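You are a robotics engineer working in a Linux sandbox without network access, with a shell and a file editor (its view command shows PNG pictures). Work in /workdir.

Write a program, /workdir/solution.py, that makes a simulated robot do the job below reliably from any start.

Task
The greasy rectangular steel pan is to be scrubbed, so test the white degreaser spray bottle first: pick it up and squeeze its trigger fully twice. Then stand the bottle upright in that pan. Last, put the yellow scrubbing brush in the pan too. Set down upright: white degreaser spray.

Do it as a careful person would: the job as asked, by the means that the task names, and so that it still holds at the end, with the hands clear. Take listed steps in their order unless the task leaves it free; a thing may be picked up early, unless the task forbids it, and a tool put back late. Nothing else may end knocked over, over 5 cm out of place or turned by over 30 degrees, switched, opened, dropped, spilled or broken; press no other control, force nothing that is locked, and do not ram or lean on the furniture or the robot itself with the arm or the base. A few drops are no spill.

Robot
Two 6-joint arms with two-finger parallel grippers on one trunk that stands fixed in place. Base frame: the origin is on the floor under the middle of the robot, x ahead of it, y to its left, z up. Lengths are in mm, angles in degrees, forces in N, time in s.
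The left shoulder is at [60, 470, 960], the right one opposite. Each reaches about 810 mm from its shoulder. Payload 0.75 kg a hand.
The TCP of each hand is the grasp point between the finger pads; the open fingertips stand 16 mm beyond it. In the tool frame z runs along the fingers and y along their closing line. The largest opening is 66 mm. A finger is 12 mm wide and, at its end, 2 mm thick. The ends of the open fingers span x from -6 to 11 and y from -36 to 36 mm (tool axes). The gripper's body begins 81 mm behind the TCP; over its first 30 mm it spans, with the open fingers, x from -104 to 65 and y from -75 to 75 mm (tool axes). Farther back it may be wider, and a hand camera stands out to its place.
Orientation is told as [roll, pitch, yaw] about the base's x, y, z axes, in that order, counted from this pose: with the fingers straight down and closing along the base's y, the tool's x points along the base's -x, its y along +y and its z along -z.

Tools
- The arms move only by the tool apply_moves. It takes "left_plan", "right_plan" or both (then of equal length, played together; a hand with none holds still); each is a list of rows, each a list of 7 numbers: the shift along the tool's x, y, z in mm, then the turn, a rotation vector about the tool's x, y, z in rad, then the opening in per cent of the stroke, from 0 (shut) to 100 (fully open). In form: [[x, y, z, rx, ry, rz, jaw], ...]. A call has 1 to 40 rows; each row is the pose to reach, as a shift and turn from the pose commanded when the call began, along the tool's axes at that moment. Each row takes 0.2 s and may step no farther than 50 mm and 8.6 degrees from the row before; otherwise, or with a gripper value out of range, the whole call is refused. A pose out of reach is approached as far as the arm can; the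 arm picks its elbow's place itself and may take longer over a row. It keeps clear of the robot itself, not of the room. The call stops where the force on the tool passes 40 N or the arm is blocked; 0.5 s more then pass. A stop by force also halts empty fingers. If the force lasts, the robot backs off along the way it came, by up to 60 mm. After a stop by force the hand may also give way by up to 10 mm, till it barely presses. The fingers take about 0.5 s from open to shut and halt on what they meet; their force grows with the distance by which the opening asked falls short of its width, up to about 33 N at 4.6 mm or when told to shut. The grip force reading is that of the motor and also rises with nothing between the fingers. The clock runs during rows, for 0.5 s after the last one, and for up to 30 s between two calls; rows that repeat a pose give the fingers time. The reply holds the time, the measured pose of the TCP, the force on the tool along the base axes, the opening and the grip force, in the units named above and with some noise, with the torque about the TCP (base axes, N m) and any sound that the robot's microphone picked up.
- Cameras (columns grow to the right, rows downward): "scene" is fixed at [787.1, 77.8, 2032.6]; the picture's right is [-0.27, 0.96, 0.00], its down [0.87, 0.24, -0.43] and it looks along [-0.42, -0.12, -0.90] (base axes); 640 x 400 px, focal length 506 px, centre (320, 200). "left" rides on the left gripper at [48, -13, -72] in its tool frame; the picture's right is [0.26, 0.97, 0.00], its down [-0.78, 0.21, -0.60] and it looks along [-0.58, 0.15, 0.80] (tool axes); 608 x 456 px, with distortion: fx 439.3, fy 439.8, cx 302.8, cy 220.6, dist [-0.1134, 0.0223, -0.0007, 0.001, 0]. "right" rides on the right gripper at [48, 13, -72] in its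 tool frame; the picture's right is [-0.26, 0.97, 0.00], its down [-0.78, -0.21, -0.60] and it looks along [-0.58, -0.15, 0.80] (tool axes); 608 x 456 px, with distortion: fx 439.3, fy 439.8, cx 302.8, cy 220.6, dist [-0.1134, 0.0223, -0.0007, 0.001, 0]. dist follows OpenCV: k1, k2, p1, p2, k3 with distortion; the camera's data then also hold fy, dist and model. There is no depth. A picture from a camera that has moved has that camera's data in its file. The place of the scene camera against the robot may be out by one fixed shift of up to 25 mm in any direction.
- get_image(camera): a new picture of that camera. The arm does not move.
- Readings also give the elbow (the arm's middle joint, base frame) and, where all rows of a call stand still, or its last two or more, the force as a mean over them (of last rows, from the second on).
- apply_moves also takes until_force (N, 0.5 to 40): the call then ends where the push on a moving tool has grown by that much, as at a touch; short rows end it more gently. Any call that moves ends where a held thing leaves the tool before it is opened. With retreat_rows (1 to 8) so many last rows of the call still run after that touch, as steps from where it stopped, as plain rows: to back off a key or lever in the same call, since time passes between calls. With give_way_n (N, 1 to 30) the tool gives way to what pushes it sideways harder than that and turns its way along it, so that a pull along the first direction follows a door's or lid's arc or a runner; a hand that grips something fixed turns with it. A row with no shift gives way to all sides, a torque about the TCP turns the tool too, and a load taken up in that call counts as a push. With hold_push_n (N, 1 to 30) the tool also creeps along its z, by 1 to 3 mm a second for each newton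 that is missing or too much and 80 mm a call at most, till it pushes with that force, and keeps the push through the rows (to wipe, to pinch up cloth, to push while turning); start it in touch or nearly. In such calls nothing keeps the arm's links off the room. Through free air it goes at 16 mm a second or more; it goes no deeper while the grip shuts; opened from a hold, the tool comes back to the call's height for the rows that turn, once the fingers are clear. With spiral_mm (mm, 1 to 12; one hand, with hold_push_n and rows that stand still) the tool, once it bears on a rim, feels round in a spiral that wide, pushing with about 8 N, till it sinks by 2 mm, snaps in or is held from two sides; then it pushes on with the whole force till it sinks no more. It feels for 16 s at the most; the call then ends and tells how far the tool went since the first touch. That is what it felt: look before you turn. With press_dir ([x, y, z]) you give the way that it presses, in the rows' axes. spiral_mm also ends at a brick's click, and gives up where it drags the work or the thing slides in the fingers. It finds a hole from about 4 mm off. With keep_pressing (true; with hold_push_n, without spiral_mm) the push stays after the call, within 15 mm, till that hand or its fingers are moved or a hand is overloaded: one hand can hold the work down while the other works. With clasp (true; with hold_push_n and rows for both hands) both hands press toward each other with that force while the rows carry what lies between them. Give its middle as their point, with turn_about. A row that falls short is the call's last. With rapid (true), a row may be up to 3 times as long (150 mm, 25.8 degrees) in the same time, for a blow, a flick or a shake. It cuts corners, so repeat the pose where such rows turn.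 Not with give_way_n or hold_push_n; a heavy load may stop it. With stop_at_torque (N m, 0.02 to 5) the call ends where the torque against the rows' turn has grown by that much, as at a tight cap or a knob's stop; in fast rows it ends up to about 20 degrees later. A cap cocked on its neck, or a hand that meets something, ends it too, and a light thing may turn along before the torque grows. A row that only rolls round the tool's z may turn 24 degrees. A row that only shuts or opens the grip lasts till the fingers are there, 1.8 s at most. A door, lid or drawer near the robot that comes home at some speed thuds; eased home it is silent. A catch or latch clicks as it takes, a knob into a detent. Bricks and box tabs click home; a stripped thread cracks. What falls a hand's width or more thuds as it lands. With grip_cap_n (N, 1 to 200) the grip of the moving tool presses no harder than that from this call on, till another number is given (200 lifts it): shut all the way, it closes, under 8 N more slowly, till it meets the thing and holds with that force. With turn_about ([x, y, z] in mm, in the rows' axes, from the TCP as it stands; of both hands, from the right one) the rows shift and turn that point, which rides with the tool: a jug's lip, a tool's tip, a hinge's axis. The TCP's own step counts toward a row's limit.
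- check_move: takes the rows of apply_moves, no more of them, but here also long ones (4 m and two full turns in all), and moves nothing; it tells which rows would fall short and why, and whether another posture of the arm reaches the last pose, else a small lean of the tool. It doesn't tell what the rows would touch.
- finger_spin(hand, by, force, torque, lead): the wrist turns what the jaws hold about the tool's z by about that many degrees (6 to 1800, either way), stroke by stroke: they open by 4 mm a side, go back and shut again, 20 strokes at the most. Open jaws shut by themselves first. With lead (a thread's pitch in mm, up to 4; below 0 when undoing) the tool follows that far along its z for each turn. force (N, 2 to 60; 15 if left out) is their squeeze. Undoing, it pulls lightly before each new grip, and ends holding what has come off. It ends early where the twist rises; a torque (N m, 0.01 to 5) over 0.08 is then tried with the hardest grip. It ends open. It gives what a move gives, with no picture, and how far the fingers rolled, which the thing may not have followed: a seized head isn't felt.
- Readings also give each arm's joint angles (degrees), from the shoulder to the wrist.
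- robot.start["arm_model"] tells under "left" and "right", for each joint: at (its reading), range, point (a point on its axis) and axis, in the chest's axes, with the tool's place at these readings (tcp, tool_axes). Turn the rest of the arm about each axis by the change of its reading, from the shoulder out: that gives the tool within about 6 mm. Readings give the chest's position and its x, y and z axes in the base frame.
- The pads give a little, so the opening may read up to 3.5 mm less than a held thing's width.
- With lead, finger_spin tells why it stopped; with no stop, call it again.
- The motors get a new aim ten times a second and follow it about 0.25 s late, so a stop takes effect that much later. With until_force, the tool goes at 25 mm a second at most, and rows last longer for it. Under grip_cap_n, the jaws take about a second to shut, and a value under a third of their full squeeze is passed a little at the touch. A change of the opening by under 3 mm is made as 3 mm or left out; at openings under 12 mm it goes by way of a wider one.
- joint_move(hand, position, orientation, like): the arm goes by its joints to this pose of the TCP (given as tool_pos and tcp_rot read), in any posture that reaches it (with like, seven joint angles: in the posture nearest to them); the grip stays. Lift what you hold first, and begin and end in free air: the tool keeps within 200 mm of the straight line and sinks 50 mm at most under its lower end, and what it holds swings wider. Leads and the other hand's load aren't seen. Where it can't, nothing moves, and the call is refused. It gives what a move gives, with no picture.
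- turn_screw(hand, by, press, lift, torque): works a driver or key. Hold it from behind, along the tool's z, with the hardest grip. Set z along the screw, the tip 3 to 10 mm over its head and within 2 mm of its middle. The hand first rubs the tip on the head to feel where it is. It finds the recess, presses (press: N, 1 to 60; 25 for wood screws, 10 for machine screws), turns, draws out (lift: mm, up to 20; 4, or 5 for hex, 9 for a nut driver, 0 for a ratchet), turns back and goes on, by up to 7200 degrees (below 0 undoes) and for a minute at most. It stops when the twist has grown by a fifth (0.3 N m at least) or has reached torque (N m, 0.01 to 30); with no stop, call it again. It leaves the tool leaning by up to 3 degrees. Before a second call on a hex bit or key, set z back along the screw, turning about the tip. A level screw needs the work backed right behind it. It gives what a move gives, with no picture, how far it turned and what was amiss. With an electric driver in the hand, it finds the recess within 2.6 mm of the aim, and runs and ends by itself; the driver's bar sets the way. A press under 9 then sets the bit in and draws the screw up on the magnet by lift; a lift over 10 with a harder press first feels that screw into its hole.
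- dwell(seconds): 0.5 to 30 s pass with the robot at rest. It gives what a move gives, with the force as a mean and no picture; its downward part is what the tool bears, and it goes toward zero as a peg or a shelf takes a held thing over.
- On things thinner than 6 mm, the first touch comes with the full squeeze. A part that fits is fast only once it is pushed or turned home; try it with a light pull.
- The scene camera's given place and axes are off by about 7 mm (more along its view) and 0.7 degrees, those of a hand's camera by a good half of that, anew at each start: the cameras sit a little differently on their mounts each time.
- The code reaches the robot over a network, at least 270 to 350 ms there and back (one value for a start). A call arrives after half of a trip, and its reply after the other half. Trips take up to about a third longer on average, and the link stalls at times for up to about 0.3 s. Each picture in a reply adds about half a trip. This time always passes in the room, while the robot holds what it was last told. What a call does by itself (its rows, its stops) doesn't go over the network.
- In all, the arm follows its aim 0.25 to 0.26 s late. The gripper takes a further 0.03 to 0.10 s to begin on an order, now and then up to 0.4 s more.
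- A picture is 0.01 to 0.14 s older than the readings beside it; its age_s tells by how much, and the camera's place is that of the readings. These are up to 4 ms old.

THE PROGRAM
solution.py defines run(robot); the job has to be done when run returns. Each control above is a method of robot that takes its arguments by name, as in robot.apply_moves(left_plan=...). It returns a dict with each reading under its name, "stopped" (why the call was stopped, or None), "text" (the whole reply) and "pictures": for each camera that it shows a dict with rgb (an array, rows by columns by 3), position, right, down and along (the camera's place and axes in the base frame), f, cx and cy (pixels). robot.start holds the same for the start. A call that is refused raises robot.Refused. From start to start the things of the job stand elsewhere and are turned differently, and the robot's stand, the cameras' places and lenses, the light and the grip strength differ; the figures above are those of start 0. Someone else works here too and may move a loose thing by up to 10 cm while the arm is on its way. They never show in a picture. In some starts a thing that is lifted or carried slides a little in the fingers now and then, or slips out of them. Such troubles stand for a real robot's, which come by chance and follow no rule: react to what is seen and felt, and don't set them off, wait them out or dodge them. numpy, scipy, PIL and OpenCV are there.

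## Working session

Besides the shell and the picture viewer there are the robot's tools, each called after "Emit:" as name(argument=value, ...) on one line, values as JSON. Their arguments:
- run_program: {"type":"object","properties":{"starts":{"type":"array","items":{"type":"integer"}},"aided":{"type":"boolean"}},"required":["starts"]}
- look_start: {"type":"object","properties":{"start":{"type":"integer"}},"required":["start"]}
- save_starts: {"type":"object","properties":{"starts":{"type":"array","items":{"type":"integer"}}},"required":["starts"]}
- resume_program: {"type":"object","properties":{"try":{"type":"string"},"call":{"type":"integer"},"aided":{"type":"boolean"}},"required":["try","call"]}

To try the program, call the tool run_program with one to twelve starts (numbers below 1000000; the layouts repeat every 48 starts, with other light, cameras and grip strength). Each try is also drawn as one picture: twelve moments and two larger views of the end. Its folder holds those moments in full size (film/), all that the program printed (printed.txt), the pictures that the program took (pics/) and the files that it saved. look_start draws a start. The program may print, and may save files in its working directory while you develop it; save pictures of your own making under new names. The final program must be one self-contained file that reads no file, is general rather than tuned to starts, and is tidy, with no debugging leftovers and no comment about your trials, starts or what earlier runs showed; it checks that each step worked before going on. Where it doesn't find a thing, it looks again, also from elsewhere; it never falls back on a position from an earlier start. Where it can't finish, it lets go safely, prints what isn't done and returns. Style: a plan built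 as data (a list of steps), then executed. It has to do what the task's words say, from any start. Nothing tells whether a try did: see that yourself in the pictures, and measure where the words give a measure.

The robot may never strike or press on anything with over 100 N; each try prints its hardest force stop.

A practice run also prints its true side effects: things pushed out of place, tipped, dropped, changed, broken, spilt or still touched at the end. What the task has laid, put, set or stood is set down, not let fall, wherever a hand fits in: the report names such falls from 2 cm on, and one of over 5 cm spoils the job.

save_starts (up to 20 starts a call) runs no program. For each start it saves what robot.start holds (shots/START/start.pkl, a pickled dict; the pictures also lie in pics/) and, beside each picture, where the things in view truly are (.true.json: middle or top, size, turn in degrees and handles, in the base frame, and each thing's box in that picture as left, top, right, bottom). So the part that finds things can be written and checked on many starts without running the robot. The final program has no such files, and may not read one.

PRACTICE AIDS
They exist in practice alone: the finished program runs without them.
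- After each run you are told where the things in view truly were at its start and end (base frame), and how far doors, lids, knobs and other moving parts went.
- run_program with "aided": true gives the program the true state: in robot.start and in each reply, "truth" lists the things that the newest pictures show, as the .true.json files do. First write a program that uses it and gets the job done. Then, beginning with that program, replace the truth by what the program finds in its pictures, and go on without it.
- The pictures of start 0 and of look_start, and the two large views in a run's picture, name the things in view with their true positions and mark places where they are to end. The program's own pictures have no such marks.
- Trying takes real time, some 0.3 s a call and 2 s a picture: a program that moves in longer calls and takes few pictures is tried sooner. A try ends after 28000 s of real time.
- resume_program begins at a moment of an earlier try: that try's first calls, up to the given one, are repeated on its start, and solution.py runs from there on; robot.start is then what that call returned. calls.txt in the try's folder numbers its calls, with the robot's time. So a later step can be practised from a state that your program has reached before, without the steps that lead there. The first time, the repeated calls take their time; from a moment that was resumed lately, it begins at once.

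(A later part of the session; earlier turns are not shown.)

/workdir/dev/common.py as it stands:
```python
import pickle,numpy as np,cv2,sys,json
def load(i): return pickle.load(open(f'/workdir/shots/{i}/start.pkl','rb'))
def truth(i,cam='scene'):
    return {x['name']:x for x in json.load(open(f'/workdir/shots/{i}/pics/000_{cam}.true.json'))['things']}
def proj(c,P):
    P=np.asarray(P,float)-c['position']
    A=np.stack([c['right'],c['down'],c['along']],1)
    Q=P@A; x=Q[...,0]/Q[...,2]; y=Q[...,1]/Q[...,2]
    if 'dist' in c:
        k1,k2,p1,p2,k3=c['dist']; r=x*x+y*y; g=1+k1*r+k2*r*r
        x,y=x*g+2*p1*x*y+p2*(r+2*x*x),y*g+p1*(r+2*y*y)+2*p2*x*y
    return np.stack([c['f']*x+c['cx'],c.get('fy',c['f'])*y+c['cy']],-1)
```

```bash
cd /workdir/dev/src; cat h_plans.py
```

```text
# ---------------------------------------------------------------- choosing grips and places
# Every choice is the cheapest of a set of candidates; the cost grows as an arm nears its limits
# or a gap gets narrow, and is infinite where it can't be done.

WAIST, HOLD_DIP = 215.0, -8.0
BRUSH_DIPS = (88, 74, 60, 48)
LIFT, OVER_RIM = 60.0, PAN_HEIGHT + 36
BOTTLE_GIRTH = ((150, 195, 215, 235, 320, 350), (42, 22, 22, 55, 55, 0))     # heights, and its reach there
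SECOND_PICK = 3.0       # the cost of setting a thing down on the way to take it anew


def over(value, limit, scale):
    return (max(0.0, value - limit) / scale) ** 2


def tightness(gap, roomy=28.0, least=6.0):
    return np.inf if gap < least else over(-gap, -roomy, 0.4 * (roomy - least))


def easiest_posture(hand, pose):
    """The posture with the least roll; fingers that point upward never have the wrist rolled over."""
    usable = [p for p in postures(hand, pose, 8) if pose[2, 2] < 0 or p[4] < 0 or abs(p[3]) < 45]
    return min(usable, key=lambda p: abs(p[3]) + 0.3 * abs(p[5]), default=None)


def strain(hand, pose):
    span = stretch(hand, pose)
    posture = easiest_posture(hand, pose) if span < 590 else None
    if posture is None:
        return np.inf
    roll, bend, hand_roll = np.abs(posture[3:])
    return (over(span, 530, 45) + over(-span, -300, 50) + over(roll, 45, 60) + over(hand_roll, 100, 50)
            + over(bend, 85 if posture[4] > 0 else 55, 35) + over(-bend, -16, 9))


def waist_grip(bearing):
    """The tool's pose in the bottle's frame when it holds the waist of the neck."""
    return tool_pose((0, 0, WAIST), bearing, HOLD_DIP) @ pose_of((0, 0, 4))


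def grip_bearing(grip):
    return int(wrap(10 * round(heading(grip[:3, 2]) / 10)))


def waist_approach(grip):
    ahead = unit(grip[:3, 2] * (1, 1, 0))
    return [shifted(grip, -gap * ahead) for gap in (135, 80, 45, 0)]


def handle_grip(end, dip):
    """The tool's pose in the brush's frame when it holds the middle of the handle."""
    return tool_pose((-5, 0, 70), end, dip)


def handle_approach(grip):
    return [grip @ pose_of((35, 0, -105)), grip @ pose_of((8, 0, -55)), grip]


def trigger_pose(side, yaw, across, depth, lower=0.0):
    """The tool's pose in the bottle's frame with one finger before the trigger and one behind the collar.

    `yaw` turns the fingers from square toward the bottle's back, `across` is the offset of their middle
    toward the trigger, and `depth` is how far their tips are past the bottle's axis."""
    return tool_pose((0, 0, 258), -side * (90 + yaw), 18) @ pose_of((lower - 2.7, side * across, depth - 16.6))


def trigger_approach(side):
    """Trigger and collar together fill the open fingers, so the fingers go in aslant."""
    return [trigger_pose(side, 42, 11.5, depth, lower) for depth, lower in ((-125, 22), (-80, 6), (-48, 0), (-20, 0), (7, 0))]


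def trigger_seat(side):
    return trigger_pose(side, 10, 14, 11)


APPROACH = {"bottle": waist_approach, "brush": handle_approach}


class Planner:
    """Choices for one hand, given where things stand now."""

    def __init__(self, room, hand):
        self.room, self.hand = room, hand
        self.floor = COUNTER + room.bias(hand)[2]
        self.pan = room.pose("pan", hand)
        self.unseen = Obstacles(room.unseen(hand))

    @cache
    def around(self, name, *without):
        """What is in the way of handling a thing; by the brush's turn the bottle has left the counter."""
        gone = () if self.room.in_pan("bottle") else ("bottle",)
        return Obstacles(self.room.solids(self.hand, ("arm", name, *gone, *without)))

    def bearings(self, place, widest):
        radial = 10 * round(heading(place - shoulder(self.hand)) / 10)
        return range(radial - widest, radial + widest + 1, 10)

    def handling(self, tools, *without):
        """The cost of taking the hand through some poses."""
        cost = max(strain(self.hand, tool) for tool in tools)
        if cost == np.inf:
            return cost
        joints = [easiest_posture(self.hand, tool) for tool in tools]
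        gap = min(self.around(*without).arm_gap(self.hand, posture) for posture in joints)
        doubt = min(self.unseen.gap(HAND_CLOUD, tool) for tool in tools)
        return cost + tightness(gap) + min(over(-doubt, -15, 15), 8)

    def hover(self, name, goal):
        """The tool's pose above a goal with the thing over the pan's rim; a brush may lean for more reach."""
        tool = shifted(goal, OVER_RIM * UP)
        outward = unit((goal[:3, 3] - shoulder(self.hand)) * (1, 1, 0))
        for lean in (0, 8, 16, 24) if name == "brush" else (0,):
            above = turned(tool, turn_matrix(np.radians(lean) * np.cross(outward, UP)), tool[:3, 3])
            above = shifted(above, 1.3 * lean * UP)
            if stretch(self.hand, above) < 578:
                break
        return above

    def taking(self, name, pose, grip):
        stages = APPROACH[name](grip)
        cost = self.handling([pose @ stages[0], pose @ stages[-1]], name)
        return max(cost, strain(self.hand, self.hover(name, pose @ grip)))

    def putting(self, name, pose, grip, *without):
        cost = self.handling([pose @ grip, self.hover(name, pose @ grip)], name, *without)
        return cost + min(over(-self.unseen.gap(CLOUD[name], shifted(pose, LIFT * UP)), -10, 15), 8)

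    # -- where to hold the bottle for the other hand

    @cached_property
    def stations(self):
        """(cost, place) of the places for the bottle's foot, low over the counter or else over the rim."""
        found = []
        for x, y in itertools.product((330, 380, 430), range(-200, 251, 50)):
            below = self.around("bottle", "counter").gap(CLOUD["bottle"][:56], standing(x, y, self.floor, 0))
            outside = (np.abs(apply(inverse(self.pan), (x, y, 0))[:2]) > PAN_MOUTH).any()
            if below > 25 and outside:
                found.append((0.0, (x, y, self.floor + LIFT)))
            found.append((1.0 if below > 10 else 2.0, (x, y, self.floor + OVER_RIM)))
        return found

    @cache
    def holding_at(self, place, bearing):
        """(cost, the shoulder's angle, the largest one to come from) for holding the bottle at a station."""
        tool = standing(*place, 0) @ waist_grip(bearing)
        cost = strain(self.hand, tool)
        if cost == np.inf:
            return cost, 0, 0
        posture = easiest_posture(self.hand, tool)
        return cost, int(np.ceil(posture[1])), farthest_lean(self.hand, posture)

    @cache
    def squeezing_at(self, place, yaw):
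        """(cost, side) for the other hand to work the trigger of a bottle that is held like this."""
        bottle, hand = standing(*place, yaw), OTHER[self.hand]
        side = 1 if apply(inverse(bottle), shoulder(hand))[1] > 0 else -1
        stages = trigger_approach(side)
        return max(strain(hand, bottle @ tool) for tool in (stages[0], stages[-1], trigger_seat(side))), side

    @staticmethod
    @cache
    def crowding(held_at, side):
        """The cost of the two hands' nearness to each other at the bottle."""
        holder = Obstacles([(GRIPPER_SOLID + finger_solid(32), waist_grip(held_at))])
        gap = min(holder.gap(HAND_CLOUD, tool) for tool in (trigger_approach(side)[-1], trigger_seat(side)))
        return tightness(gap, 18, 8)

    # -- where to put things

    def counter_places(self):
        return [np.array([x, y, self.floor]) for x in (320, 350, 390, 440, 490) for y in range(-280, 121, 30)
                if (np.abs(apply(inverse(self.pan), (x, y, 0))[:2]) > PAN_OUTSIDE).any()]

    def comes_from(self, lean, tool):
        """Whether the arm with the bottle gets to a pose from where its shoulder has this angle."""
        posture = easiest_posture(self.hand, tool)
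        return posture is not None and (lean <= posture[1] or lean <= farthest_lean(self.hand, posture))

    def short_of(self, hover):
        """A pose a little nearer the shoulder, from which all corrections lead outward."""
        return shifted(hover, -12 * unit((hover[:3, 3] - shoulder(self.hand)) * (1, 1, 0)))

    @cached_property
    def bottle_places(self):
        """(cost, place, bearing, the largest shoulder angle to come from) in the empty pan, cheapest first."""
        found = []
        for margin, x, y in itertools.product((24, 12), (-1, -0.5, 0, 0.5, 1), (-1, 0, 1)):
            place = apply(self.pan, (*(PAN_BOTTOM - BOTTLE_RADIUS - margin) * (x, y), PAN_FLOOR))
            for bearing in self.bearings(place, 80)[::2] if abs(x) == 1 or y else ():
                pose, grip = standing(*place, 0), waist_grip(bearing)
                cost = self.putting("bottle", pose, grip) + tightness(margin, 24, 0)
                if cost < np.inf:
                    posture = easiest_posture(self.hand, self.short_of(self.hover("bottle", pose @ grip)))
                    if posture is not None:
                        found.append((cost, tuple(place), bearing, farthest_lean(self.hand, posture)))
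        return sorted(found)

    def room_for(self, name, pose):
        """The cost of a place on the counter by its nearness to the other things and to the front edge."""
        foot = CLOUD[name][CLOUD[name][:, 2] <= PAN_HEIGHT]
        gap = min(self.around(name, "counter").gap(foot, shifted(pose, up * UP)) for up in (0, LIFT))
        return tightness(gap, 35, 12) + over(-apply(pose, foot)[:, 0].min(), -280, 20)

    @cache
    def brush_places(self, dip):
        """(cost, the brush's pose, the points swept on the way down) in the empty pan, cheapest first."""
        found, grip = [], handle_grip(0, dip)
        cloud = np.concatenate([apply(inverse(grip), CLOUD["brush"]), HAND_CLOUD])
        for yaw in range(0, 360, 15):
            spare = PAN_BOTTOM - np.abs(CLOUD["brush"] @ spin("z", yaw).T).max(0)[:2]
            for margin, x, y in itertools.product((22, 10), (-1, 0, 1), (-1, 0, 1)):
                offset = np.maximum(spare - margin, 0) * (x, y)
                pose = self.pan @ standing(*offset, PAN_FLOOR, yaw)
                ahead = abs(wrap(yaw_of(pose) - heading(pose[:3, 3] - shoulder(self.hand))))
                if (x or y) and ahead < (125 if dip > 80 else 80) and stretch(self.hand, pose @ grip) < 590:
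                    cost = self.putting("brush", pose, grip, "bottle") + tightness(min(spare - abs(offset)), 22, 0)
                    if cost < np.inf:
                        way = (blend(pose @ grip, self.hover("brush", pose @ grip), share) for share in (0, 0.5, 1))
                        found.append((cost, pose, np.concatenate([apply(tool, cloud) for tool in way])))
        return sorted(found, key=lambda place: place[0])

    def brush_place(self, foot, dip):
        """(cost, the brush's pose) of the best place beside a bottle with this foot, for a grip at end 0."""
        best = (np.inf, None)
        for cost, pose, swept in self.brush_places(dip):
            if cost >= best[0]:
                break
            gap = (np.hypot(*(swept - foot)[:, :2].T) - np.interp(swept[:, 2] - foot[2], *BOTTLE_GIRTH)).min()
            best = min(best, (cost + tightness(gap, 32, 8), pose), key=lambda b: b[0])
        return best

    @cache
    def brush_grip(self, dip):
        """(cost, grip) for taking the brush from where it lies."""
        return self.brush_grip_at(self.room.pose("brush", self.hand), dip)

    def brush_grip_at(self, pose, dip):
        return min(((self.taking("brush", pose, handle_grip(end, dip)), handle_grip(end, dip)) for end in (0, 180)),
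                   key=lambda option: option[0])


class Choices:
    """Choices that weigh both hands and the steps still to come."""

    def __init__(self, room):
        self.room = room
        self.planners = {hand: Planner(room, hand) for hand in SIDE}

    def for_other(self, hand, pose):
        """A pose by one hand's readings, told by the other's."""
        return shifted(pose, self.room.bias(OTHER[hand]) - self.room.bias(hand))

    @cache
    def brush_stop(self, hand, dip, next_dip):
        """(cost, pose) for laying the brush on the counter, held at end 0, for the other hand to take."""
        giver, taker, best = self.planners[hand], self.planners[OTHER[hand]], (np.inf, None)
        for place in giver.counter_places():
            between = heading(place - shoulder(hand)) + SIDE[hand] * np.array([0, 20, 40, 60, 80, -20])
            for yaw in 15 * np.round(between / 15):
                pose = standing(*place, yaw)
                handed = self.for_other(hand, pose)
                if (stretch(hand, pose @ handle_grip(0, dip)) < 590
                        and min(stretch(taker.hand, handed @ handle_grip(end, next_dip)) for end in (0, 180)) < 590):
                    cost = giver.room_for("brush", pose)
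                    if cost < best[0]:
                        cost += giver.putting("brush", pose, handle_grip(0, dip))
                    if cost < best[0]:
                        best = min(best, (cost + taker.brush_grip_at(handed, next_dip)[0], pose), key=lambda b: b[0])
        return best

    @cache
    def brush_fetch(self, hand, dip):
        """(cost, the hand that takes it first, that grip) for getting the brush into a hand at this dip."""
        if "brush" not in self.room.poses:
            return 0.0, hand, None
        cost, grip = self.planners[hand].brush_grip(dip)
        best = (cost, hand, grip)
        for first_dip in BRUSH_DIPS[:3]:
            cost, grip = self.planners[OTHER[hand]].brush_grip(first_dip)
            if cost + SECOND_PICK < best[0]:
                cost += SECOND_PICK + self.brush_stop(OTHER[hand], first_dip, dip)[0]
                best = min(best, (cost, OTHER[hand], grip), key=lambda b: b[0])
        return best

    def brush_use(self, hand, dip, foot):
        """(cost, pose, whether in the pan) of where to lay a brush that is held at end 0: in the pan, or on the way."""
        cost, pose = self.planners[hand].brush_place(foot + self.room.bias(hand), dip)
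        best = (cost, pose, True)
        for next_dip in BRUSH_DIPS:
            cost = SECOND_PICK + self.planners[OTHER[hand]].brush_place(foot + self.room.bias(OTHER[hand]), next_dip)[0]
            if cost < best[0]:
                stop_cost, pose = self.brush_stop(hand, dip, next_dip)
                best = min(best, (cost + stop_cost, pose, False), key=lambda b: b[0])
        return best

    @cache
    def brush_way(self, x, y):
        """(cost, the hand that puts it, its dip) for getting the brush into the pan beside the bottle's foot."""
        foot = np.array([x, y, COUNTER + PAN_FLOOR])
        options = sorted((planner.brush_place(foot + self.room.bias(hand), dip)[0], hand, dip)
                         for hand, planner in self.planners.items() for dip in BRUSH_DIPS)
        best = (np.inf, None, None)
        for cost, hand, dip in options:
            if cost < best[0]:
                best = min(best, (cost + self.brush_fetch(hand, dip)[0], hand, dip), key=lambda b: b[0])
        return best

    # `lean` is the shoulder's angle of the arm that has the bottle, rounded up.

    @cache
    def bottle_place(self, hand, lean=-90):
        """(cost, place, bearing) for standing the bottle in the pan with room left for the brush."""
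        best = (np.inf, None, None)
        for cost, place, bearing, farthest in self.planners[hand].bottle_places:
            if cost < best[0] and lean <= farthest:
                cost += min(self.brush_way(*np.round(place - self.room.bias(hand))[:2])[0], 30)
                best = min(best, (cost, place, bearing), key=lambda b: b[0])
        return best

    @cached_property
    def least_place(self):
        return min(self.bottle_place(hand)[0] for hand in SIDE)

    @cache
    def station(self, hand, held_at, lean):
        """(cost with the steps after it, the bottle's pose, the side to come from) for squeezing."""
        planner, best = self.planners[hand], (np.inf, None, None)
        for least, place in planner.stations:
            for bearing in planner.bearings(place, 80):
                cost, next_lean, farthest = planner.holding_at(place, bearing)
                if least + cost + self.least_place < best[0] and lean <= farthest:
                    yaw = wrap(bearing - held_at)
                    squeezing, side = planner.squeezing_at(place, yaw)
                    cost += least + squeezing + planner.crowding(held_at, side)
                    if cost + self.least_place < best[0]:
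                        cost += min(self.bottle_place(hand, next_lean)[0], self.cost_anew(next_lean))
                        best = min(best, (cost, standing(*place, yaw), side), key=lambda b: b[0])
        return best

    def bottle_use(self, hand, held_at, lean, squeeze):
        """The cost of what is still to be done with the bottle in this grip."""
        return self.station(hand, held_at, lean)[0] if squeeze else self.bottle_place(hand, lean)[0]

    def cost_anew(self, lean):
        """About what is still to be done with the bottle costs if it is first set down and taken anew."""
        return 2.5 * SECOND_PICK + self.least_place + over(lean, 25, 12)

    def bottle_grip(self, poses, squeeze, reluctance=0.0):
        """(cost, hand, grip) for taking the bottle, given its pose by each hand's readings."""
        options = []
        for hand, pose in poses.items():
            for bearing in self.planners[hand].bearings(pose[:3, 3], 60):
                grip = waist_grip(grip_bearing(waist_grip(bearing - yaw_of(pose))))
                options.append((self.planners[hand].taking("bottle", pose, grip), hand, grip))
        best = (np.inf, None, None)
        for cost, hand, grip in sorted(options, key=lambda option: option[0]):
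            if cost + self.least_place < best[0]:
                lean = int(np.ceil(easiest_posture(hand, poses[hand] @ grip)[1] + 2))
                cost += min(self.bottle_use(hand, grip_bearing(grip), lean, squeeze), self.cost_anew(lean) + reluctance)
                best = min(best, (cost, hand, grip), key=lambda b: b[0])
        return best

    def bottle_stop(self, hand, grip, lean, squeeze):
        """(cost, pose) for standing the held bottle on the counter so that it is best taken anew."""
        planner, options = self.planners[hand], []
        for place in planner.counter_places()[::2]:
            room = planner.room_for("bottle", standing(*place, 0))
            for bearing in planner.bearings(place, 80)[::2] if room < np.inf else ():
                pose = standing(*place, bearing - heading(grip[:3, 2]))
                if planner.comes_from(lean, shifted(pose @ grip, LIFT * UP)):
                    options.append((room + planner.putting("bottle", pose, grip), pose))
        best = (np.inf, None)
        for cost, pose in sorted(options, key=lambda option: option[0])[:60]:
            if cost + SECOND_PICK + self.least_place + 1 < best[0]:
                poses = {hand: pose, OTHER[hand]: self.for_other(hand, pose)}
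                cost += SECOND_PICK + self.bottle_grip(poses, squeeze, 10)[0]
                best = min(best, (cost, pose), key=lambda b: b[0])
        return best
```

```bash
cd /workdir/dev/src; cat i_skills.py j_job.py; cat ../harness.py ../ld.py
```

```text
# ---------------------------------------------------------------- skills

HELD_WIDTH = {"bottle": (27.0, 42.0), "brush": (19.0, 33.0)}
PULLED_WIDTH = (44.0, 51.2)     # of collar and trigger together when the trigger is at its stop
MOST_SLIDE = 13.0               # a bottle that has slid farther leaves no room for the other hand
MOVED = 25.0                    # a thing seen this far from where it was has been moved


def upright(pose, about):
    """The pose without its tilt, turned about a point of the thing."""
    return turned(pose, righting(pose[:3, 2]), apply(pose, about))


class Skills:
    def __init__(self, rig, room):
        self.rig, self.room = rig, room

    # -- getting about

    def route(self, arm, goal, join, roomy):
        fields = [Obstacles(self.room.solids(arm.hand)), Obstacles(self.room.unseen(arm.hand))]
        return free_route(arm.hand, arm.posture, goal, fields, arm.cloud, join, roomy)

    def withdraw(self, arm):
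        """Opens an empty hand and takes it back out the way it went in."""
        way, arm.way_out = arm.way_out, []
        if arm.jaw < 100:
            arm.set_jaw(FULL_OPENING, 3)
        if way:
            arm.move(*way, pace=12)

    def travel(self, arm, goal):
        """Takes an empty hand to a posture."""
        self.withdraw(arm)
        if goal is None:
            raise Setback(f"a pose is out of the {arm.hand} arm's reach")
        if np.abs(goal - arm.posture).max() > 3:
            for leg in self.route(arm, goal, joint_path, 50):
                arm.swing(leg[-1])

    def park(self):
        """Takes the empty hands out to the sides, the one that is farther out first."""
        empty = [arm for arm in self.rig.arms.values() if not arm.held]
        for arm in empty:
            self.withdraw(arm)
        for arm in sorted(empty, key=lambda a: -SIDE[a.hand] * a.pose[1, 3]):
            self.travel(arm, PARKED)

    def measure_slide(self, arm):
        """Notes how the bottle has moved in the fingers since the last look; gives how far downward."""
        if arm.held != "bottle":
            return 0.0
        shift = collar_shift(arm.look(), arm.load_pose, unit(arm.pose[:3, 2] * (1, 1, 0)))
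        if shift is None:
            return 0.0
        if arm.collar_error is None:
            arm.collar_error = shift @ arm.pose[:3, :3]
        shift = shift - arm.pose[:3, :3] @ arm.collar_error
        if np.linalg.norm(shift) < 6:
            return 0.0
        arm.grip = inverse(shifted(arm.load_pose, shift)) @ arm.pose
        return -shift[2]

    def keep_height(self, arm):
        """Lifts the bottle by as much as it has slid."""
        slide = self.measure_slide(arm)
        if slide > 0:
            arm.move(shifted(arm.pose, slide * UP), pace=10)

    def carry(self, arm, pose):
        """Takes a hand's load to a pose; the bottle stays upright all the way."""
        goal = pose @ arm.grip
        posture = easiest_posture(arm.hand, goal)
        if posture is None:
            raise Setback(f"a pose is out of the {arm.hand} arm's reach")
        for leg in self.route(arm, posture, level_path if arm.held == "bottle" else joint_path, 32):
            arm.follow(leg, 18)
        arm.settle(goal, 4, 12)
        self.keep_height(arm)

    # -- coming close to a thing

    def sight_again(self, arm, name, expected, slack):
        """The thing's pose by the hand's camera; it looks a second time, more widely, before giving up."""
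        yaws = (-12, 0, 12) if slack > MOVED else (0,)
        pose = self.room.sight(arm, name, expected, slack, yaws)
        if pose is None:
            pose = self.room.sight(arm, name, expected, slack + 20, (-24, -12, 0, 12, 24))
        if pose is None:
            raise Setback(f"the {arm.hand} hand's camera doesn't see the {name}")
        return pose

    def close_in(self, arm, name, pose, stages):
        """From the first stage on to the last, each time by a new look at the thing; gives its pose."""
        for k, stage in enumerate(stages[1:], 1):
            arm.way_out = [pose @ earlier for earlier in stages[k - 1::-1]]
            arm.move(pose @ stage, pace=max(5.0, 14.0 - 3 * k))
            seen = self.sight_again(arm, name, pose, 10)
            if np.linalg.norm(apply(seen, LOOK[name].middle) - apply(pose, LOOK[name].middle)) > MOVED:
                raise Setback(f"the {name} has moved")
            pose = seen
        return pose

    # -- taking and setting down

    def pick(self, arm, name, grip):
        room, stages, middle = self.room, APPROACH[name](grip), LOOK[name].middle
        planned = room.poses[name]
        self.travel(arm, easiest_posture(arm.hand, room.pose(name, arm.hand) @ stages[0]))
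        room.survey()
        if name not in room.poses or distance(room.poses[name], planned) > MOVED:
            raise Setback(f"the {name} has been moved")
        pose = self.sight_again(arm, name, room.pose(name, arm.hand), 45)
        arm.move(pose @ stages[0])
        pose = self.close_in(arm, name, self.sight_again(arm, name, pose, 12), stages)
        if distance(arm.pose, pose @ grip) > 3:
            arm.move(pose @ grip, pace=5)
        room.biases[arm.hand] = apply(pose, middle) - apply(room.poses[name], middle)
        arm.set_jaw(HELD_WIDTH[name][1], 1)
        arm.set_jaw(0, 3)
        if not HELD_WIDTH[name][0] < arm.opening < HELD_WIDTH[name][1]:
            raise Setback(f"the fingers missed the {name}")
        arm.grip = inverse(upright(pose, grip[:3, 3])) @ arm.pose
        arm.held, way_out, arm.way_out = name, arm.way_out, []
        arm.collar_error = None
        self.measure_slide(arm)
        high = room.in_pan(name) or name == "brush"
        del room.poses[name]
        arm.way_out = [shifted(way_out[-1], 30 * UP)]
        arm.settle(Planner(room, arm.hand).hover(name, arm.pose) if high else shifted(arm.pose, LIFT * UP), 8, 10)
        self.keep_height(arm)
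        arm.way_out = []

    def touch_down(self, arm, goal):
        """Lowers the load toward a pose of the tool until it sinks no more; gives how high above it that is."""
        top, stalls = arm.pose, 0
        height = top[2, 3] - goal[2, 3]
        while stalls < 2:
            above = arm.pose[2, 3] - goal[2, 3]
            if above < -35:
                raise Setback(f"the {arm.held} meets no ground")
            step = 6.0 if stalls or above < 36 else min(22.0, above - 24)
            aim = blend(goal, top, max(above - step, 0) / height)
            arm.move(shifted(aim, min(above - step, 0) * UP), pace=8)
            stalls = stalls + 1 if above - (arm.pose[2, 3] - goal[2, 3]) < 0.35 * step else 0
        return arm.pose[2, 3] - goal[2, 3]

    def set_down(self, arm, pose):
        """From above a pose of the thing: lowers it till it stands, lets go and draws back."""
        room, name, top = self.room, arm.held, arm.pose
        early = self.touch_down(arm, pose @ arm.grip)
        if early > 45:
            arm.move(top, pace=10)
            raise Setback(f"the {name} met something on its way down")
        rest = arm.load_pose
        level = pose[2, 3] - room.bias(arm.hand)[2]
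        room.poses[name] = standing(*(rest[:2, 3] - room.bias(arm.hand)[:2]), level, yaw_of(rest))
        arm.held = None
        arm.move(arm.pose)
        arm.set_jaw(HELD_WIDTH[name][1], 2)
        if name == "bottle":
            slide = arm.grip[2, 3] + early - WAIST
            if slide > MOST_SLIDE:
                arm.move(shifted(arm.pose, -slide * UP), pace=8)
            arm.way_out = waist_approach(arm.pose)[-2::-1]
        else:
            arm.way_out = [shifted(arm.pose, 30 * UP), top]
        self.withdraw(arm)

    def put_on_counter(self, arm, pose):
        if pose is None:
            raise Setback(f"there is no free place on the counter for the {arm.held}")
        self.carry(arm, shifted(pose, LIFT * UP))
        if np.hypot(*(arm.load_pose - pose)[:2, 3]) > 2 * MOVED:
            raise Setback(f"the {arm.held} did not get to its place on the counter")
        self.set_down(arm, pose)

    def put_in_pan(self, arm, pose):
        """Holds the thing above its place, looks how it stands to the pan, and sets it down."""
        room, name = self.room, arm.held
        inside = inverse(room.pose("pan", arm.hand)) @ pose
        planner = Planner(room, arm.hand)
        hover = planner.hover(name, pose @ arm.grip)
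        self.carry(arm, (planner.short_of(hover) if name == "bottle" else hover) @ inverse(arm.grip))
        for _ in range(3):
            room.check_over_pan(arm)
            pose = room.pose("pan", arm.hand) @ inside
            hover = Planner(room, arm.hand).hover(name, pose @ arm.grip)
            off = distance(arm.pose, hover)
            if off > 2 * MOVED:
                raise Setback("the pan is not where it was")
            if off > 3:
                arm.settle(hover, 3, 10)
            if off < 10:
                break
        if distance(arm.pose, hover) > 16:
            raise Setback(f"the {name} did not get over its place in the pan")
        self.keep_height(arm)
        self.set_down(arm, pose)

    # -- the trigger

    def reach_for_trigger(self, arm, side):
        """Brings an empty hand up to the trigger of the bottle in the other hand; gives the bottle's pose."""
        stages = trigger_approach(side)[:-1]
        pose = self.room.pose("bottle", arm.hand)
        self.travel(arm, easiest_posture(arm.hand, pose @ stages[0]))
        pose = self.sight_again(arm, "bottle", pose, 45)
        arm.move(pose @ stages[0])
        pose = self.close_in(arm, "bottle", self.sight_again(arm, "bottle", pose, 12), stages)
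        middle = BOTTLE.middle
        self.room.biases[arm.hand] = apply(pose, middle) - apply(self.room.scene_pose("bottle"), middle)
        return pose

    def pull_trigger(self, arm, side, pose):
        """One stroke, from the hand's last stage and back to it; gives the width reached."""
        stages = trigger_approach(side)
        pose = self.close_in(arm, "bottle", pose, stages[-2:])
        arm.way_out = [pose @ stage for stage in stages[::-1]]
        arm.move(pose @ trigger_seat(side), pace=5)
        arm.set_jaw(0, 5)
        width = arm.opening
        arm.set_jaw(FULL_OPENING, 3)
        arm.move(*arm.way_out[:2], pace=5)
        arm.way_out = arm.way_out[2:]
        return width

# ---------------------------------------------------------------- the job

class Job:
    """The steps' actions, and what has been achieved so far."""

    def __init__(self, robot):
        self.rig = Rig(robot)
        self.room = Room(self.rig)
        self.skills = Skills(self.rig, self.room)
        self.squeezes = 0
        self.bottle_taken = False
        self.at_trigger = None          # the side from which the free hand stands ready at the trigger
        self.looked_over = False

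    def knows(self, *names):
        return all(self.room.scene_pose(name) is not None for name in names)

    def holds(self, name):
        return self.rig.holding(name) is not None

    def begin(self):
        pictures = self.rig.robot.start["pictures"]
        for hand, arm in self.rig.arms.items():
            arm.calibrate(pictures[hand])
        self.room.survey(self.room.overview(pictures["scene"]))
        self.skills.park()
        self.room.poses.clear()

    def find_things(self):
        self.skills.park()
        for _ in range(2):
            self.room.survey()
            if self.knows(*SOLID):
                return
        raise Setback("not seen: " + ", ".join(name for name in SOLID if not self.knows(name)))

    def take(self, hand, name, grip):
        if hand is None:
            raise Setback(f"no hand can reach the {name}")
        self.skills.travel(self.rig.arms[OTHER[hand]], PARKED)
        self.skills.pick(self.rig.arms[hand], name, grip)

    def take_bottle(self):
        poses = {hand: self.room.pose("bottle", hand) for hand in SIDE}
        _, hand, grip = Choices(self.room).bottle_grip(poses, self.squeezes < 2, 10 if self.bottle_taken else 0)
        self.take(hand, "bottle", grip)
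        self.bottle_taken = True

    def regrips_bottle(self, choices, arm):
        """Stands the bottle on the counter, to be taken anew, if this grip is bad for what is to come."""
        squeeze = self.squeezes < 2
        slid = squeeze and arm.grip[2, 3] > WAIST + MOST_SLIDE
        cost = np.inf if slid else choices.bottle_use(arm.hand, grip_bearing(arm.grip), arm.lean, squeeze)
        if cost < choices.cost_anew(arm.lean):
            return False
        anew, pose = choices.bottle_stop(arm.hand, arm.grip, arm.lean, squeeze)
        if cost < anew:
            return False
        self.skills.put_on_counter(arm, pose)
        return True

    def check_grip(self, holder):
        self.skills.measure_slide(holder)
        if holder.grip[2, 3] > WAIST + MOST_SLIDE:
            raise Setback("the bottle has slid in the fingers")

    def present_trigger(self):
        holder, choices = self.rig.holding("bottle"), Choices(self.room)
        if self.regrips_bottle(choices, holder):
            return
        _, station, side = choices.station(holder.hand, grip_bearing(holder.grip), holder.lean)
        self.skills.carry(holder, station)
        self.check_grip(holder)
        self.skills.reach_for_trigger(self.rig.other(holder), side)
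        self.at_trigger = side

    def squeeze(self):
        holder = self.rig.holding("bottle")
        arm = self.rig.other(holder)
        self.check_grip(holder)
        pose = self.skills.sight_again(arm, "bottle", self.room.pose("bottle", arm.hand), 10)
        width = self.skills.pull_trigger(arm, self.at_trigger, pose)
        if not PULLED_WIDTH[0] < width < PULLED_WIDTH[1]:
            raise Setback("the trigger did not go all the way")
        self.squeezes += 1

    def stand_bottle(self):
        self.recover()
        arm, choices = self.rig.holding("bottle"), Choices(self.room)
        self.skills.keep_height(arm)
        if self.regrips_bottle(choices, arm):
            return
        _, place, bearing = choices.bottle_place(arm.hand, arm.lean)
        self.skills.put_in_pan(arm, standing(*place, bearing - heading(arm.grip[:3, 2])))
        self.check("bottle")

    def take_brush(self):
        choices = Choices(self.room)
        _, hand, dip = choices.brush_way(*self.room.poses["bottle"][:2, 3])
        if hand is None:
            raise Setback("no hand can bring the brush into the pan")
        _, first, grip = choices.brush_fetch(hand, dip)
        self.take(first, "brush", grip)

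    def lay_brush(self):
        arm = self.rig.holding("brush")
        end, dip = min(itertools.product((0, 180), BRUSH_DIPS), key=lambda g: angle_between(handle_grip(*g), arm.grip))
        _, pose, in_pan = Choices(self.room).brush_use(arm.hand, dip, self.room.poses["bottle"][:3, 3])
        if pose is None:
            raise Setback("there is no room for the brush in the pan")
        pose = pose @ handle_grip(0, dip) @ inverse(handle_grip(end, dip))
        (self.skills.put_in_pan if in_pan else self.skills.put_on_counter)(arm, pose)

    def check(self, name):
        self.skills.park()
        self.room.survey()

    def look_over(self):
        self.skills.park()
        self.room.survey()
        self.looked_over = True

    def recover(self):
        self.at_trigger = None
        self.skills.park()
        self.room.survey()


@dataclass(frozen=True)
class Step:
    words: str
    done: object        # tells from the job's state whether the step is behind it
    action: object


def bottle_stands(job):
    return job.squeezes >= 2 and job.room.in_pan("bottle")


PLAN = [
    Step("find the pan, the bottle and the brush", lambda job: job.knows(*SOLID), Job.find_things),
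    Step("pick up the bottle", lambda job: job.holds("bottle") or bottle_stands(job), Job.take_bottle),
    Step("bring the free hand to the trigger", lambda job: job.at_trigger or job.squeezes >= 2, Job.present_trigger),
    Step("squeeze the trigger fully", lambda job: job.squeezes >= 1, Job.squeeze),
    Step("squeeze the trigger fully again", lambda job: job.squeezes >= 2, Job.squeeze),
    Step("stand the bottle upright in the pan", bottle_stands, Job.stand_bottle),
    Step("pick up the brush", lambda job: job.holds("brush") or job.room.in_pan("brush"), Job.take_brush),
    Step("put the brush in the pan", lambda job: job.room.in_pan("brush"), Job.lay_brush),
    Step("take the hands clear and look the work over", lambda job: job.looked_over, Job.look_over),
]
MOST_ACTIONS, MOST_SETBACKS = 40, 6


def run(robot):
    job = Job(robot)
    job.begin()
    setbacks = 0
    for _ in range(MOST_ACTIONS):
        step = next((step for step in PLAN if not step.done(job)), None)
        if step is None:
            print("The job is done.")
            return
        print(step.words)
        try:
            step.action(job)
        except Setback as setback:
            print(f"  setback: {setback}")
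            setbacks += 1
            if setbacks > MOST_SETBACKS:
                break
            try:
                job.recover()
            except Setback as setback:
                print(f"  setback: {setback}")
    print("Not done:", "; ".join(step.words for step in PLAN if not step.done(job)))

# ======== dev harness ========
import pickle as _pk, time as _time, traceback as _tb, functools as _ft
np.set_printoptions(suppress=True,precision=1,linewidth=220)
_N={'pan':'steam pan','bottle':'white degreaser spray','brush':'scrubbing brush'}
class _D: truth={}; n=0; calls=0; job=None; trig=None; fresh=set()
_print=print
def print(*a):
    with open('log.txt','a') as f: _print(*a,file=f)
    t=' '.join(map(str,a))
    if 'setback' in t or t.startswith(('END','Not done','Traceback')) or 'Error' in t: _print(t[:1500] if 'Error' in t else t[:110])
def _tp(t):
    if 'degreaser' in t['name']:
        return standing(*t['centre'][:2],t['foot_top_z'][0],t['yaw']+180)@pose_of((-6.5,0,0))
    return standing(*t['centre'][:2],t['foot_top_z'][0],t['yaw'])
def _ts(name):
    t=_D.truth.get(_N[name])
    if not t: return '?'
    P=_tp(t); s=f"true {P[:3,3]} yaw {yaw_of(P):.0f} tilt {t.get('tilt')}"
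    if name!='pan' and _N['pan'] in _D.truth:
        L=inverse(_tp(_D.truth[_N['pan']]))@P
        if (abs(L[:2,3])<PAN_OUTSIDE).all(): s+=f" inpan {L[:3,3]}"
    return s
def _take(rep):
    tr=rep.get('truth')
    if tr:
        for t in (tr['things'] if isinstance(tr,dict) else tr): _D.truth[t['name']]=t
def _log(*a): print(f"   [{_D.calls} t{_D.job.rig.readings.get('time_s',0):.0f}]",*a)
_call=Rig.call
def _c(self,name,**k):
    real=self.robot
    class P:
        Refused=real.Refused
        def __getattr__(s,n):
            def f(**kk):
                _D.calls+=1; rep=getattr(real,n)(**kk); _take(rep)
                with open('calls.pkl','ab') as fh: _pk.dump((_D.calls,n,kk,{a:b for a,b in rep.items() if a not in('pictures','truth','arm_model')},{h:(a.held,a.lead,a.sense) for h,a in self.arms.items()}),fh)
                extra=[l for l in rep["text"].split("\n") if l.strip() and not l.startswith(("left_","right_","chest","time","left joints","right joints","truth","pictures","taken","stops so far"))]
                if extra: _log("TEXT",n,[e[:160] for e in extra])
                return rep
            return f
    self.robot=P()
    try: return _call(self,name,**k)
    finally: self.robot=real
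Rig.call=_c
_pic=Rig.picture
def _p(self,cam):
    p=_pic(self,cam); _D.n+=1; room=_D.job.room
    q=dict(p); q['rgb']=cv2.imencode('.png',np.asarray(p['rgb'],np.uint8))[1]
    _D.rec={"pic":q,"cam":cam,"call":_D.calls,"read":{k:v for k,v in self.readings.items() if k not in("pictures","arm_model")},"truth":dict(_D.truth),
      "mount":{h:a.mount for h,a in self.arms.items()},"held":{h:(a.held,a.grip) for h,a in self.arms.items()},"poses":dict(room.poses),"biases":dict(room.biases),"camera_error":room.camera_error,"fits":[]}
    _D.recname=f"rec{_D.n:02d}_{cam}.pkl"; _save(); return p
def _save(): _pk.dump(_D.rec,open(_D.recname,'wb'))
Rig.picture=_p
_fn=find_near
def find_near(view,look,expected,*a,**k):
    s=_fn(view,look,expected,*a,**k); name=next((n for n in LOOK if LOOK[n] is look),'?')
    _D.rec['fits'].append((name,expected,None if s is None else s.pose,a)); _save()
    if s is None: _log(f"#{_D.n} {name} none")
    else:
        arm=_D.job.rig.arms[_D.rec['cam']]; L=inverse(s.pose)@arm.pose
        _log(f"#{_D.n} {_D.rec['cam'][0]} {name} sc {s.score:.2f} seen {s.seen:.2f} col {s.colour:.2f} d",apply(s.pose,look.middle)-apply(expected,look.middle),f"dyaw {wrap(yaw_of(s.pose)-yaw_of(expected)):.0f} tilt {tilt_of(s.pose):.1f} tcp",L[:3,3])
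    return s
def _wrap(cls,name,after,before=None):
    f=getattr(cls,name)
    def g(self,*a,**k):
        if before: before(self,*a,**k)
        r=f(self,*a,**k); after(self,r,*a,**k); return r
    setattr(cls,name,g)
def _surv(room,r,*a,**k):
    out=[]
    for n in SOLID:
        t=_D.truth.get(_N[n])
        if n in room.poses: out.append(f"{n} {room.poses[n][:3,3].round()} {yaw_of(room.poses[n]):.0f}"+(f" err {(room.poses[n]-_tp(t))[:2,3]}" if t else ""))
        elif not room.rig.holding(n): out.append(n+" MISSING")
    _log(f"#{_D.n} survey",*out)
_wrap(Room,'survey',_surv)
_wrap(Room,'check_over_pan',lambda room,h,arm:_log("over pan",h and f"sc {h.score:.2f} seen {h.seen:.2f}","bias",room.bias(arm.hand),"believed",(inverse(room.poses['pan'])@room.scene_pose(arm.held))[:3,3],_ts(arm.held)))
def _peek(name):
    if AIDED_PEEK and _D.truth: _D.job.rig.picture('scene'); return _ts(name)
    return ''
_wrap(Skills,'pick',lambda sk,r,arm,name,grip:_log("picked",arm.hand,name,"open",arm.opening,"grip",arm.grip[:3,3],"bias",sk.room.bias(arm.hand),_peek(name)),lambda sk,arm,name,grip:_log("pick",arm.hand,name,f"bearing {heading(grip[:3,2]):.0f} dip {-np.degrees(np.arcsin(grip[2,2])):.0f}"))
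_wrap(Skills,'touch_down',lambda sk,r,arm,goal:_log(f"touch {r:.1f} xy",(arm.pose-goal)[:2,3],"open",arm.opening,_peek(arm.held)))
_wrap(Skills,'carry',lambda sk,r,arm,goal:_log("carried to",arm.load_pose[:3,3],f"yaw {yaw_of(arm.load_pose):.0f} err {distance(arm.load_pose,goal):.1f} open",arm.opening,"q",arm.posture.round()))
def _jaw(arm,r,opening,rows=2):
    if opening==0 and _D.job.rig.other(arm).held=='bottle':
        _log("SHUT",arm.opening,_peek('bottle'),"trigger",_D.truth.get('degreaser trigger',{}).get('now'))
_wrap(Arm,'set_jaw',_jaw)
_wrap(Skills,'measure_slide',lambda sk,r,arm:r and (_log('SLIDE',r,'grip',arm.grip[:3,3],'open',arm.opening,_peek('bottle')),_print('slide',round(r))))
_wrap(Arm,'calibrate',lambda arm,r,p:r<0.7 and print("   calibrate",arm.hand,round(r,2)))
_wrap(Skills,'route',lambda sk,r,arm,*a:len(r)>1 and _log("route",arm.hand,len(r),"legs"))
_ji=Job.__init__
def _i(self,robot): _D.job=self; _take(robot.start); _ji(self,robot)
Job.__init__=_i
_run=run
def run(robot):
    try: _run(robot)
    except Exception: print(_tb.format_exc()[-1500:])
    print("END calls",_D.calls,"pics",_D.n,"t",_D.job.rig.readings.get('time_s'),"cpu",round(_time.process_time()))
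AIDED_PEEK=True
LOOKOUT=False
_beg=Job.begin
def _b(self):
    _beg(self)
    if LOOKOUT:
        self.room.survey()
        for h in SIDE:
            a=self.rig.arms[h]
            for w,b in ((15,100),(15,120),(45,120),(45,100)):
                a.swing(np.array([w,-25,62,0,b,0.])); self.rig.picture(h)
            self.skills.park()
Job.begin=_b
import glob,pickle,os
src=''.join(open(f).read() for f in sorted(glob.glob('/workdir/dev/src/*.py')))
open('/workdir/dev/_all.py','w').write(src)
from _all import *
from common import load,truth
def rec(d,k): return pickle.load(open(glob.glob(f'/workdir/runs/{d}*/rec{k:02d}_*.pkl')[0],'rb'))
def true_pose(t):
    n=t['name']
    if 'degreaser' in n:
        P=standing(*t['centre'][:2],t['centre'][2]-155,t['yaw']+180); return P@pose_of((-6.5,0,0))
    return standing(*t['centre'][:2],t['foot_top_z'][0],t['yaw'])
def draw(view,items,S=1):
    im=np.clip(view.rgb[:,:,::-1],0,255); im=(im*(0.7+0.3*view.open[...,None])).astype(np.uint8)
    im=cv2.resize(im,None,fx=S,fy=S,interpolation=cv2.INTER_CUBIC)
    for parts,pose in items:
        _,px,_=view.outline(parts,pose,250)
        for u,v in px:
            if abs(u)<3000 and abs(v)<3000: cv2.circle(im,(int((u+.5)*S),int((v+.5)*S)),1 if S>1 else 1,(0,0,255),-1)
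    return im

def calls(d):
    out=[]
    with open(glob.glob(f'/workdir/runs/{d}*/calls.pkl')[0],'rb') as f:
        while True:
            try: out.append(pickle.load(f))
            except EOFError: return out
def recs(d):
    return [pickle.load(open(f,'rb')) for f in sorted(glob.glob(f'/workdir/runs/{d}/rec*.pkl'),key=lambda f:int(os.path.basename(f)[3:].split('_')[0]))]
def picture(r):
    p=dict(r['pic'])
    if np.ndim(p['rgb'])<3: p['rgb']=cv2.imdecode(p['rgb'],1)
    return p
def tcp(r,h):
    return pose_of(r['read'][h+'_tool_pos'],Rotation.from_euler('xyz',r['read'][h+'_tcp_rot'],degrees=True).as_matrix()@FINGERS_DOWN)
def view_of(r):
    p=picture(r); h=r['cam']
    if h=='scene': return View(p,shifted(View.camera_of(p),-(r['camera_error'] or 0)*UP))
    v=View(p,tcp(r,h)@r['mount'][h]); v.hide(finger_parts(r['read'][h+'_opening']),tcp(r,h),8); return v
def grid(ims,n,name='h.png',S=1):
    H=max(i.shape[0] for i in ims); W=max(i.shape[1] for i in ims)
    ims=[np.pad(i,((0,H-i.shape[0]),(0,W-i.shape[1]),(0,0))) for i in ims]; ims+=[ims[0]*0]*(-len(ims)%n)
    g=np.vstack([np.hstack(ims[k:k+n]) for k in range(0,len(ims),n)])
    if os.path.exists(name): os.remove(name)
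    cv2.imwrite(name,cv2.resize(g,None,fx=S,fy=S,interpolation=cv2.INTER_AREA if S<1 else cv2.INTER_CUBIC))
```

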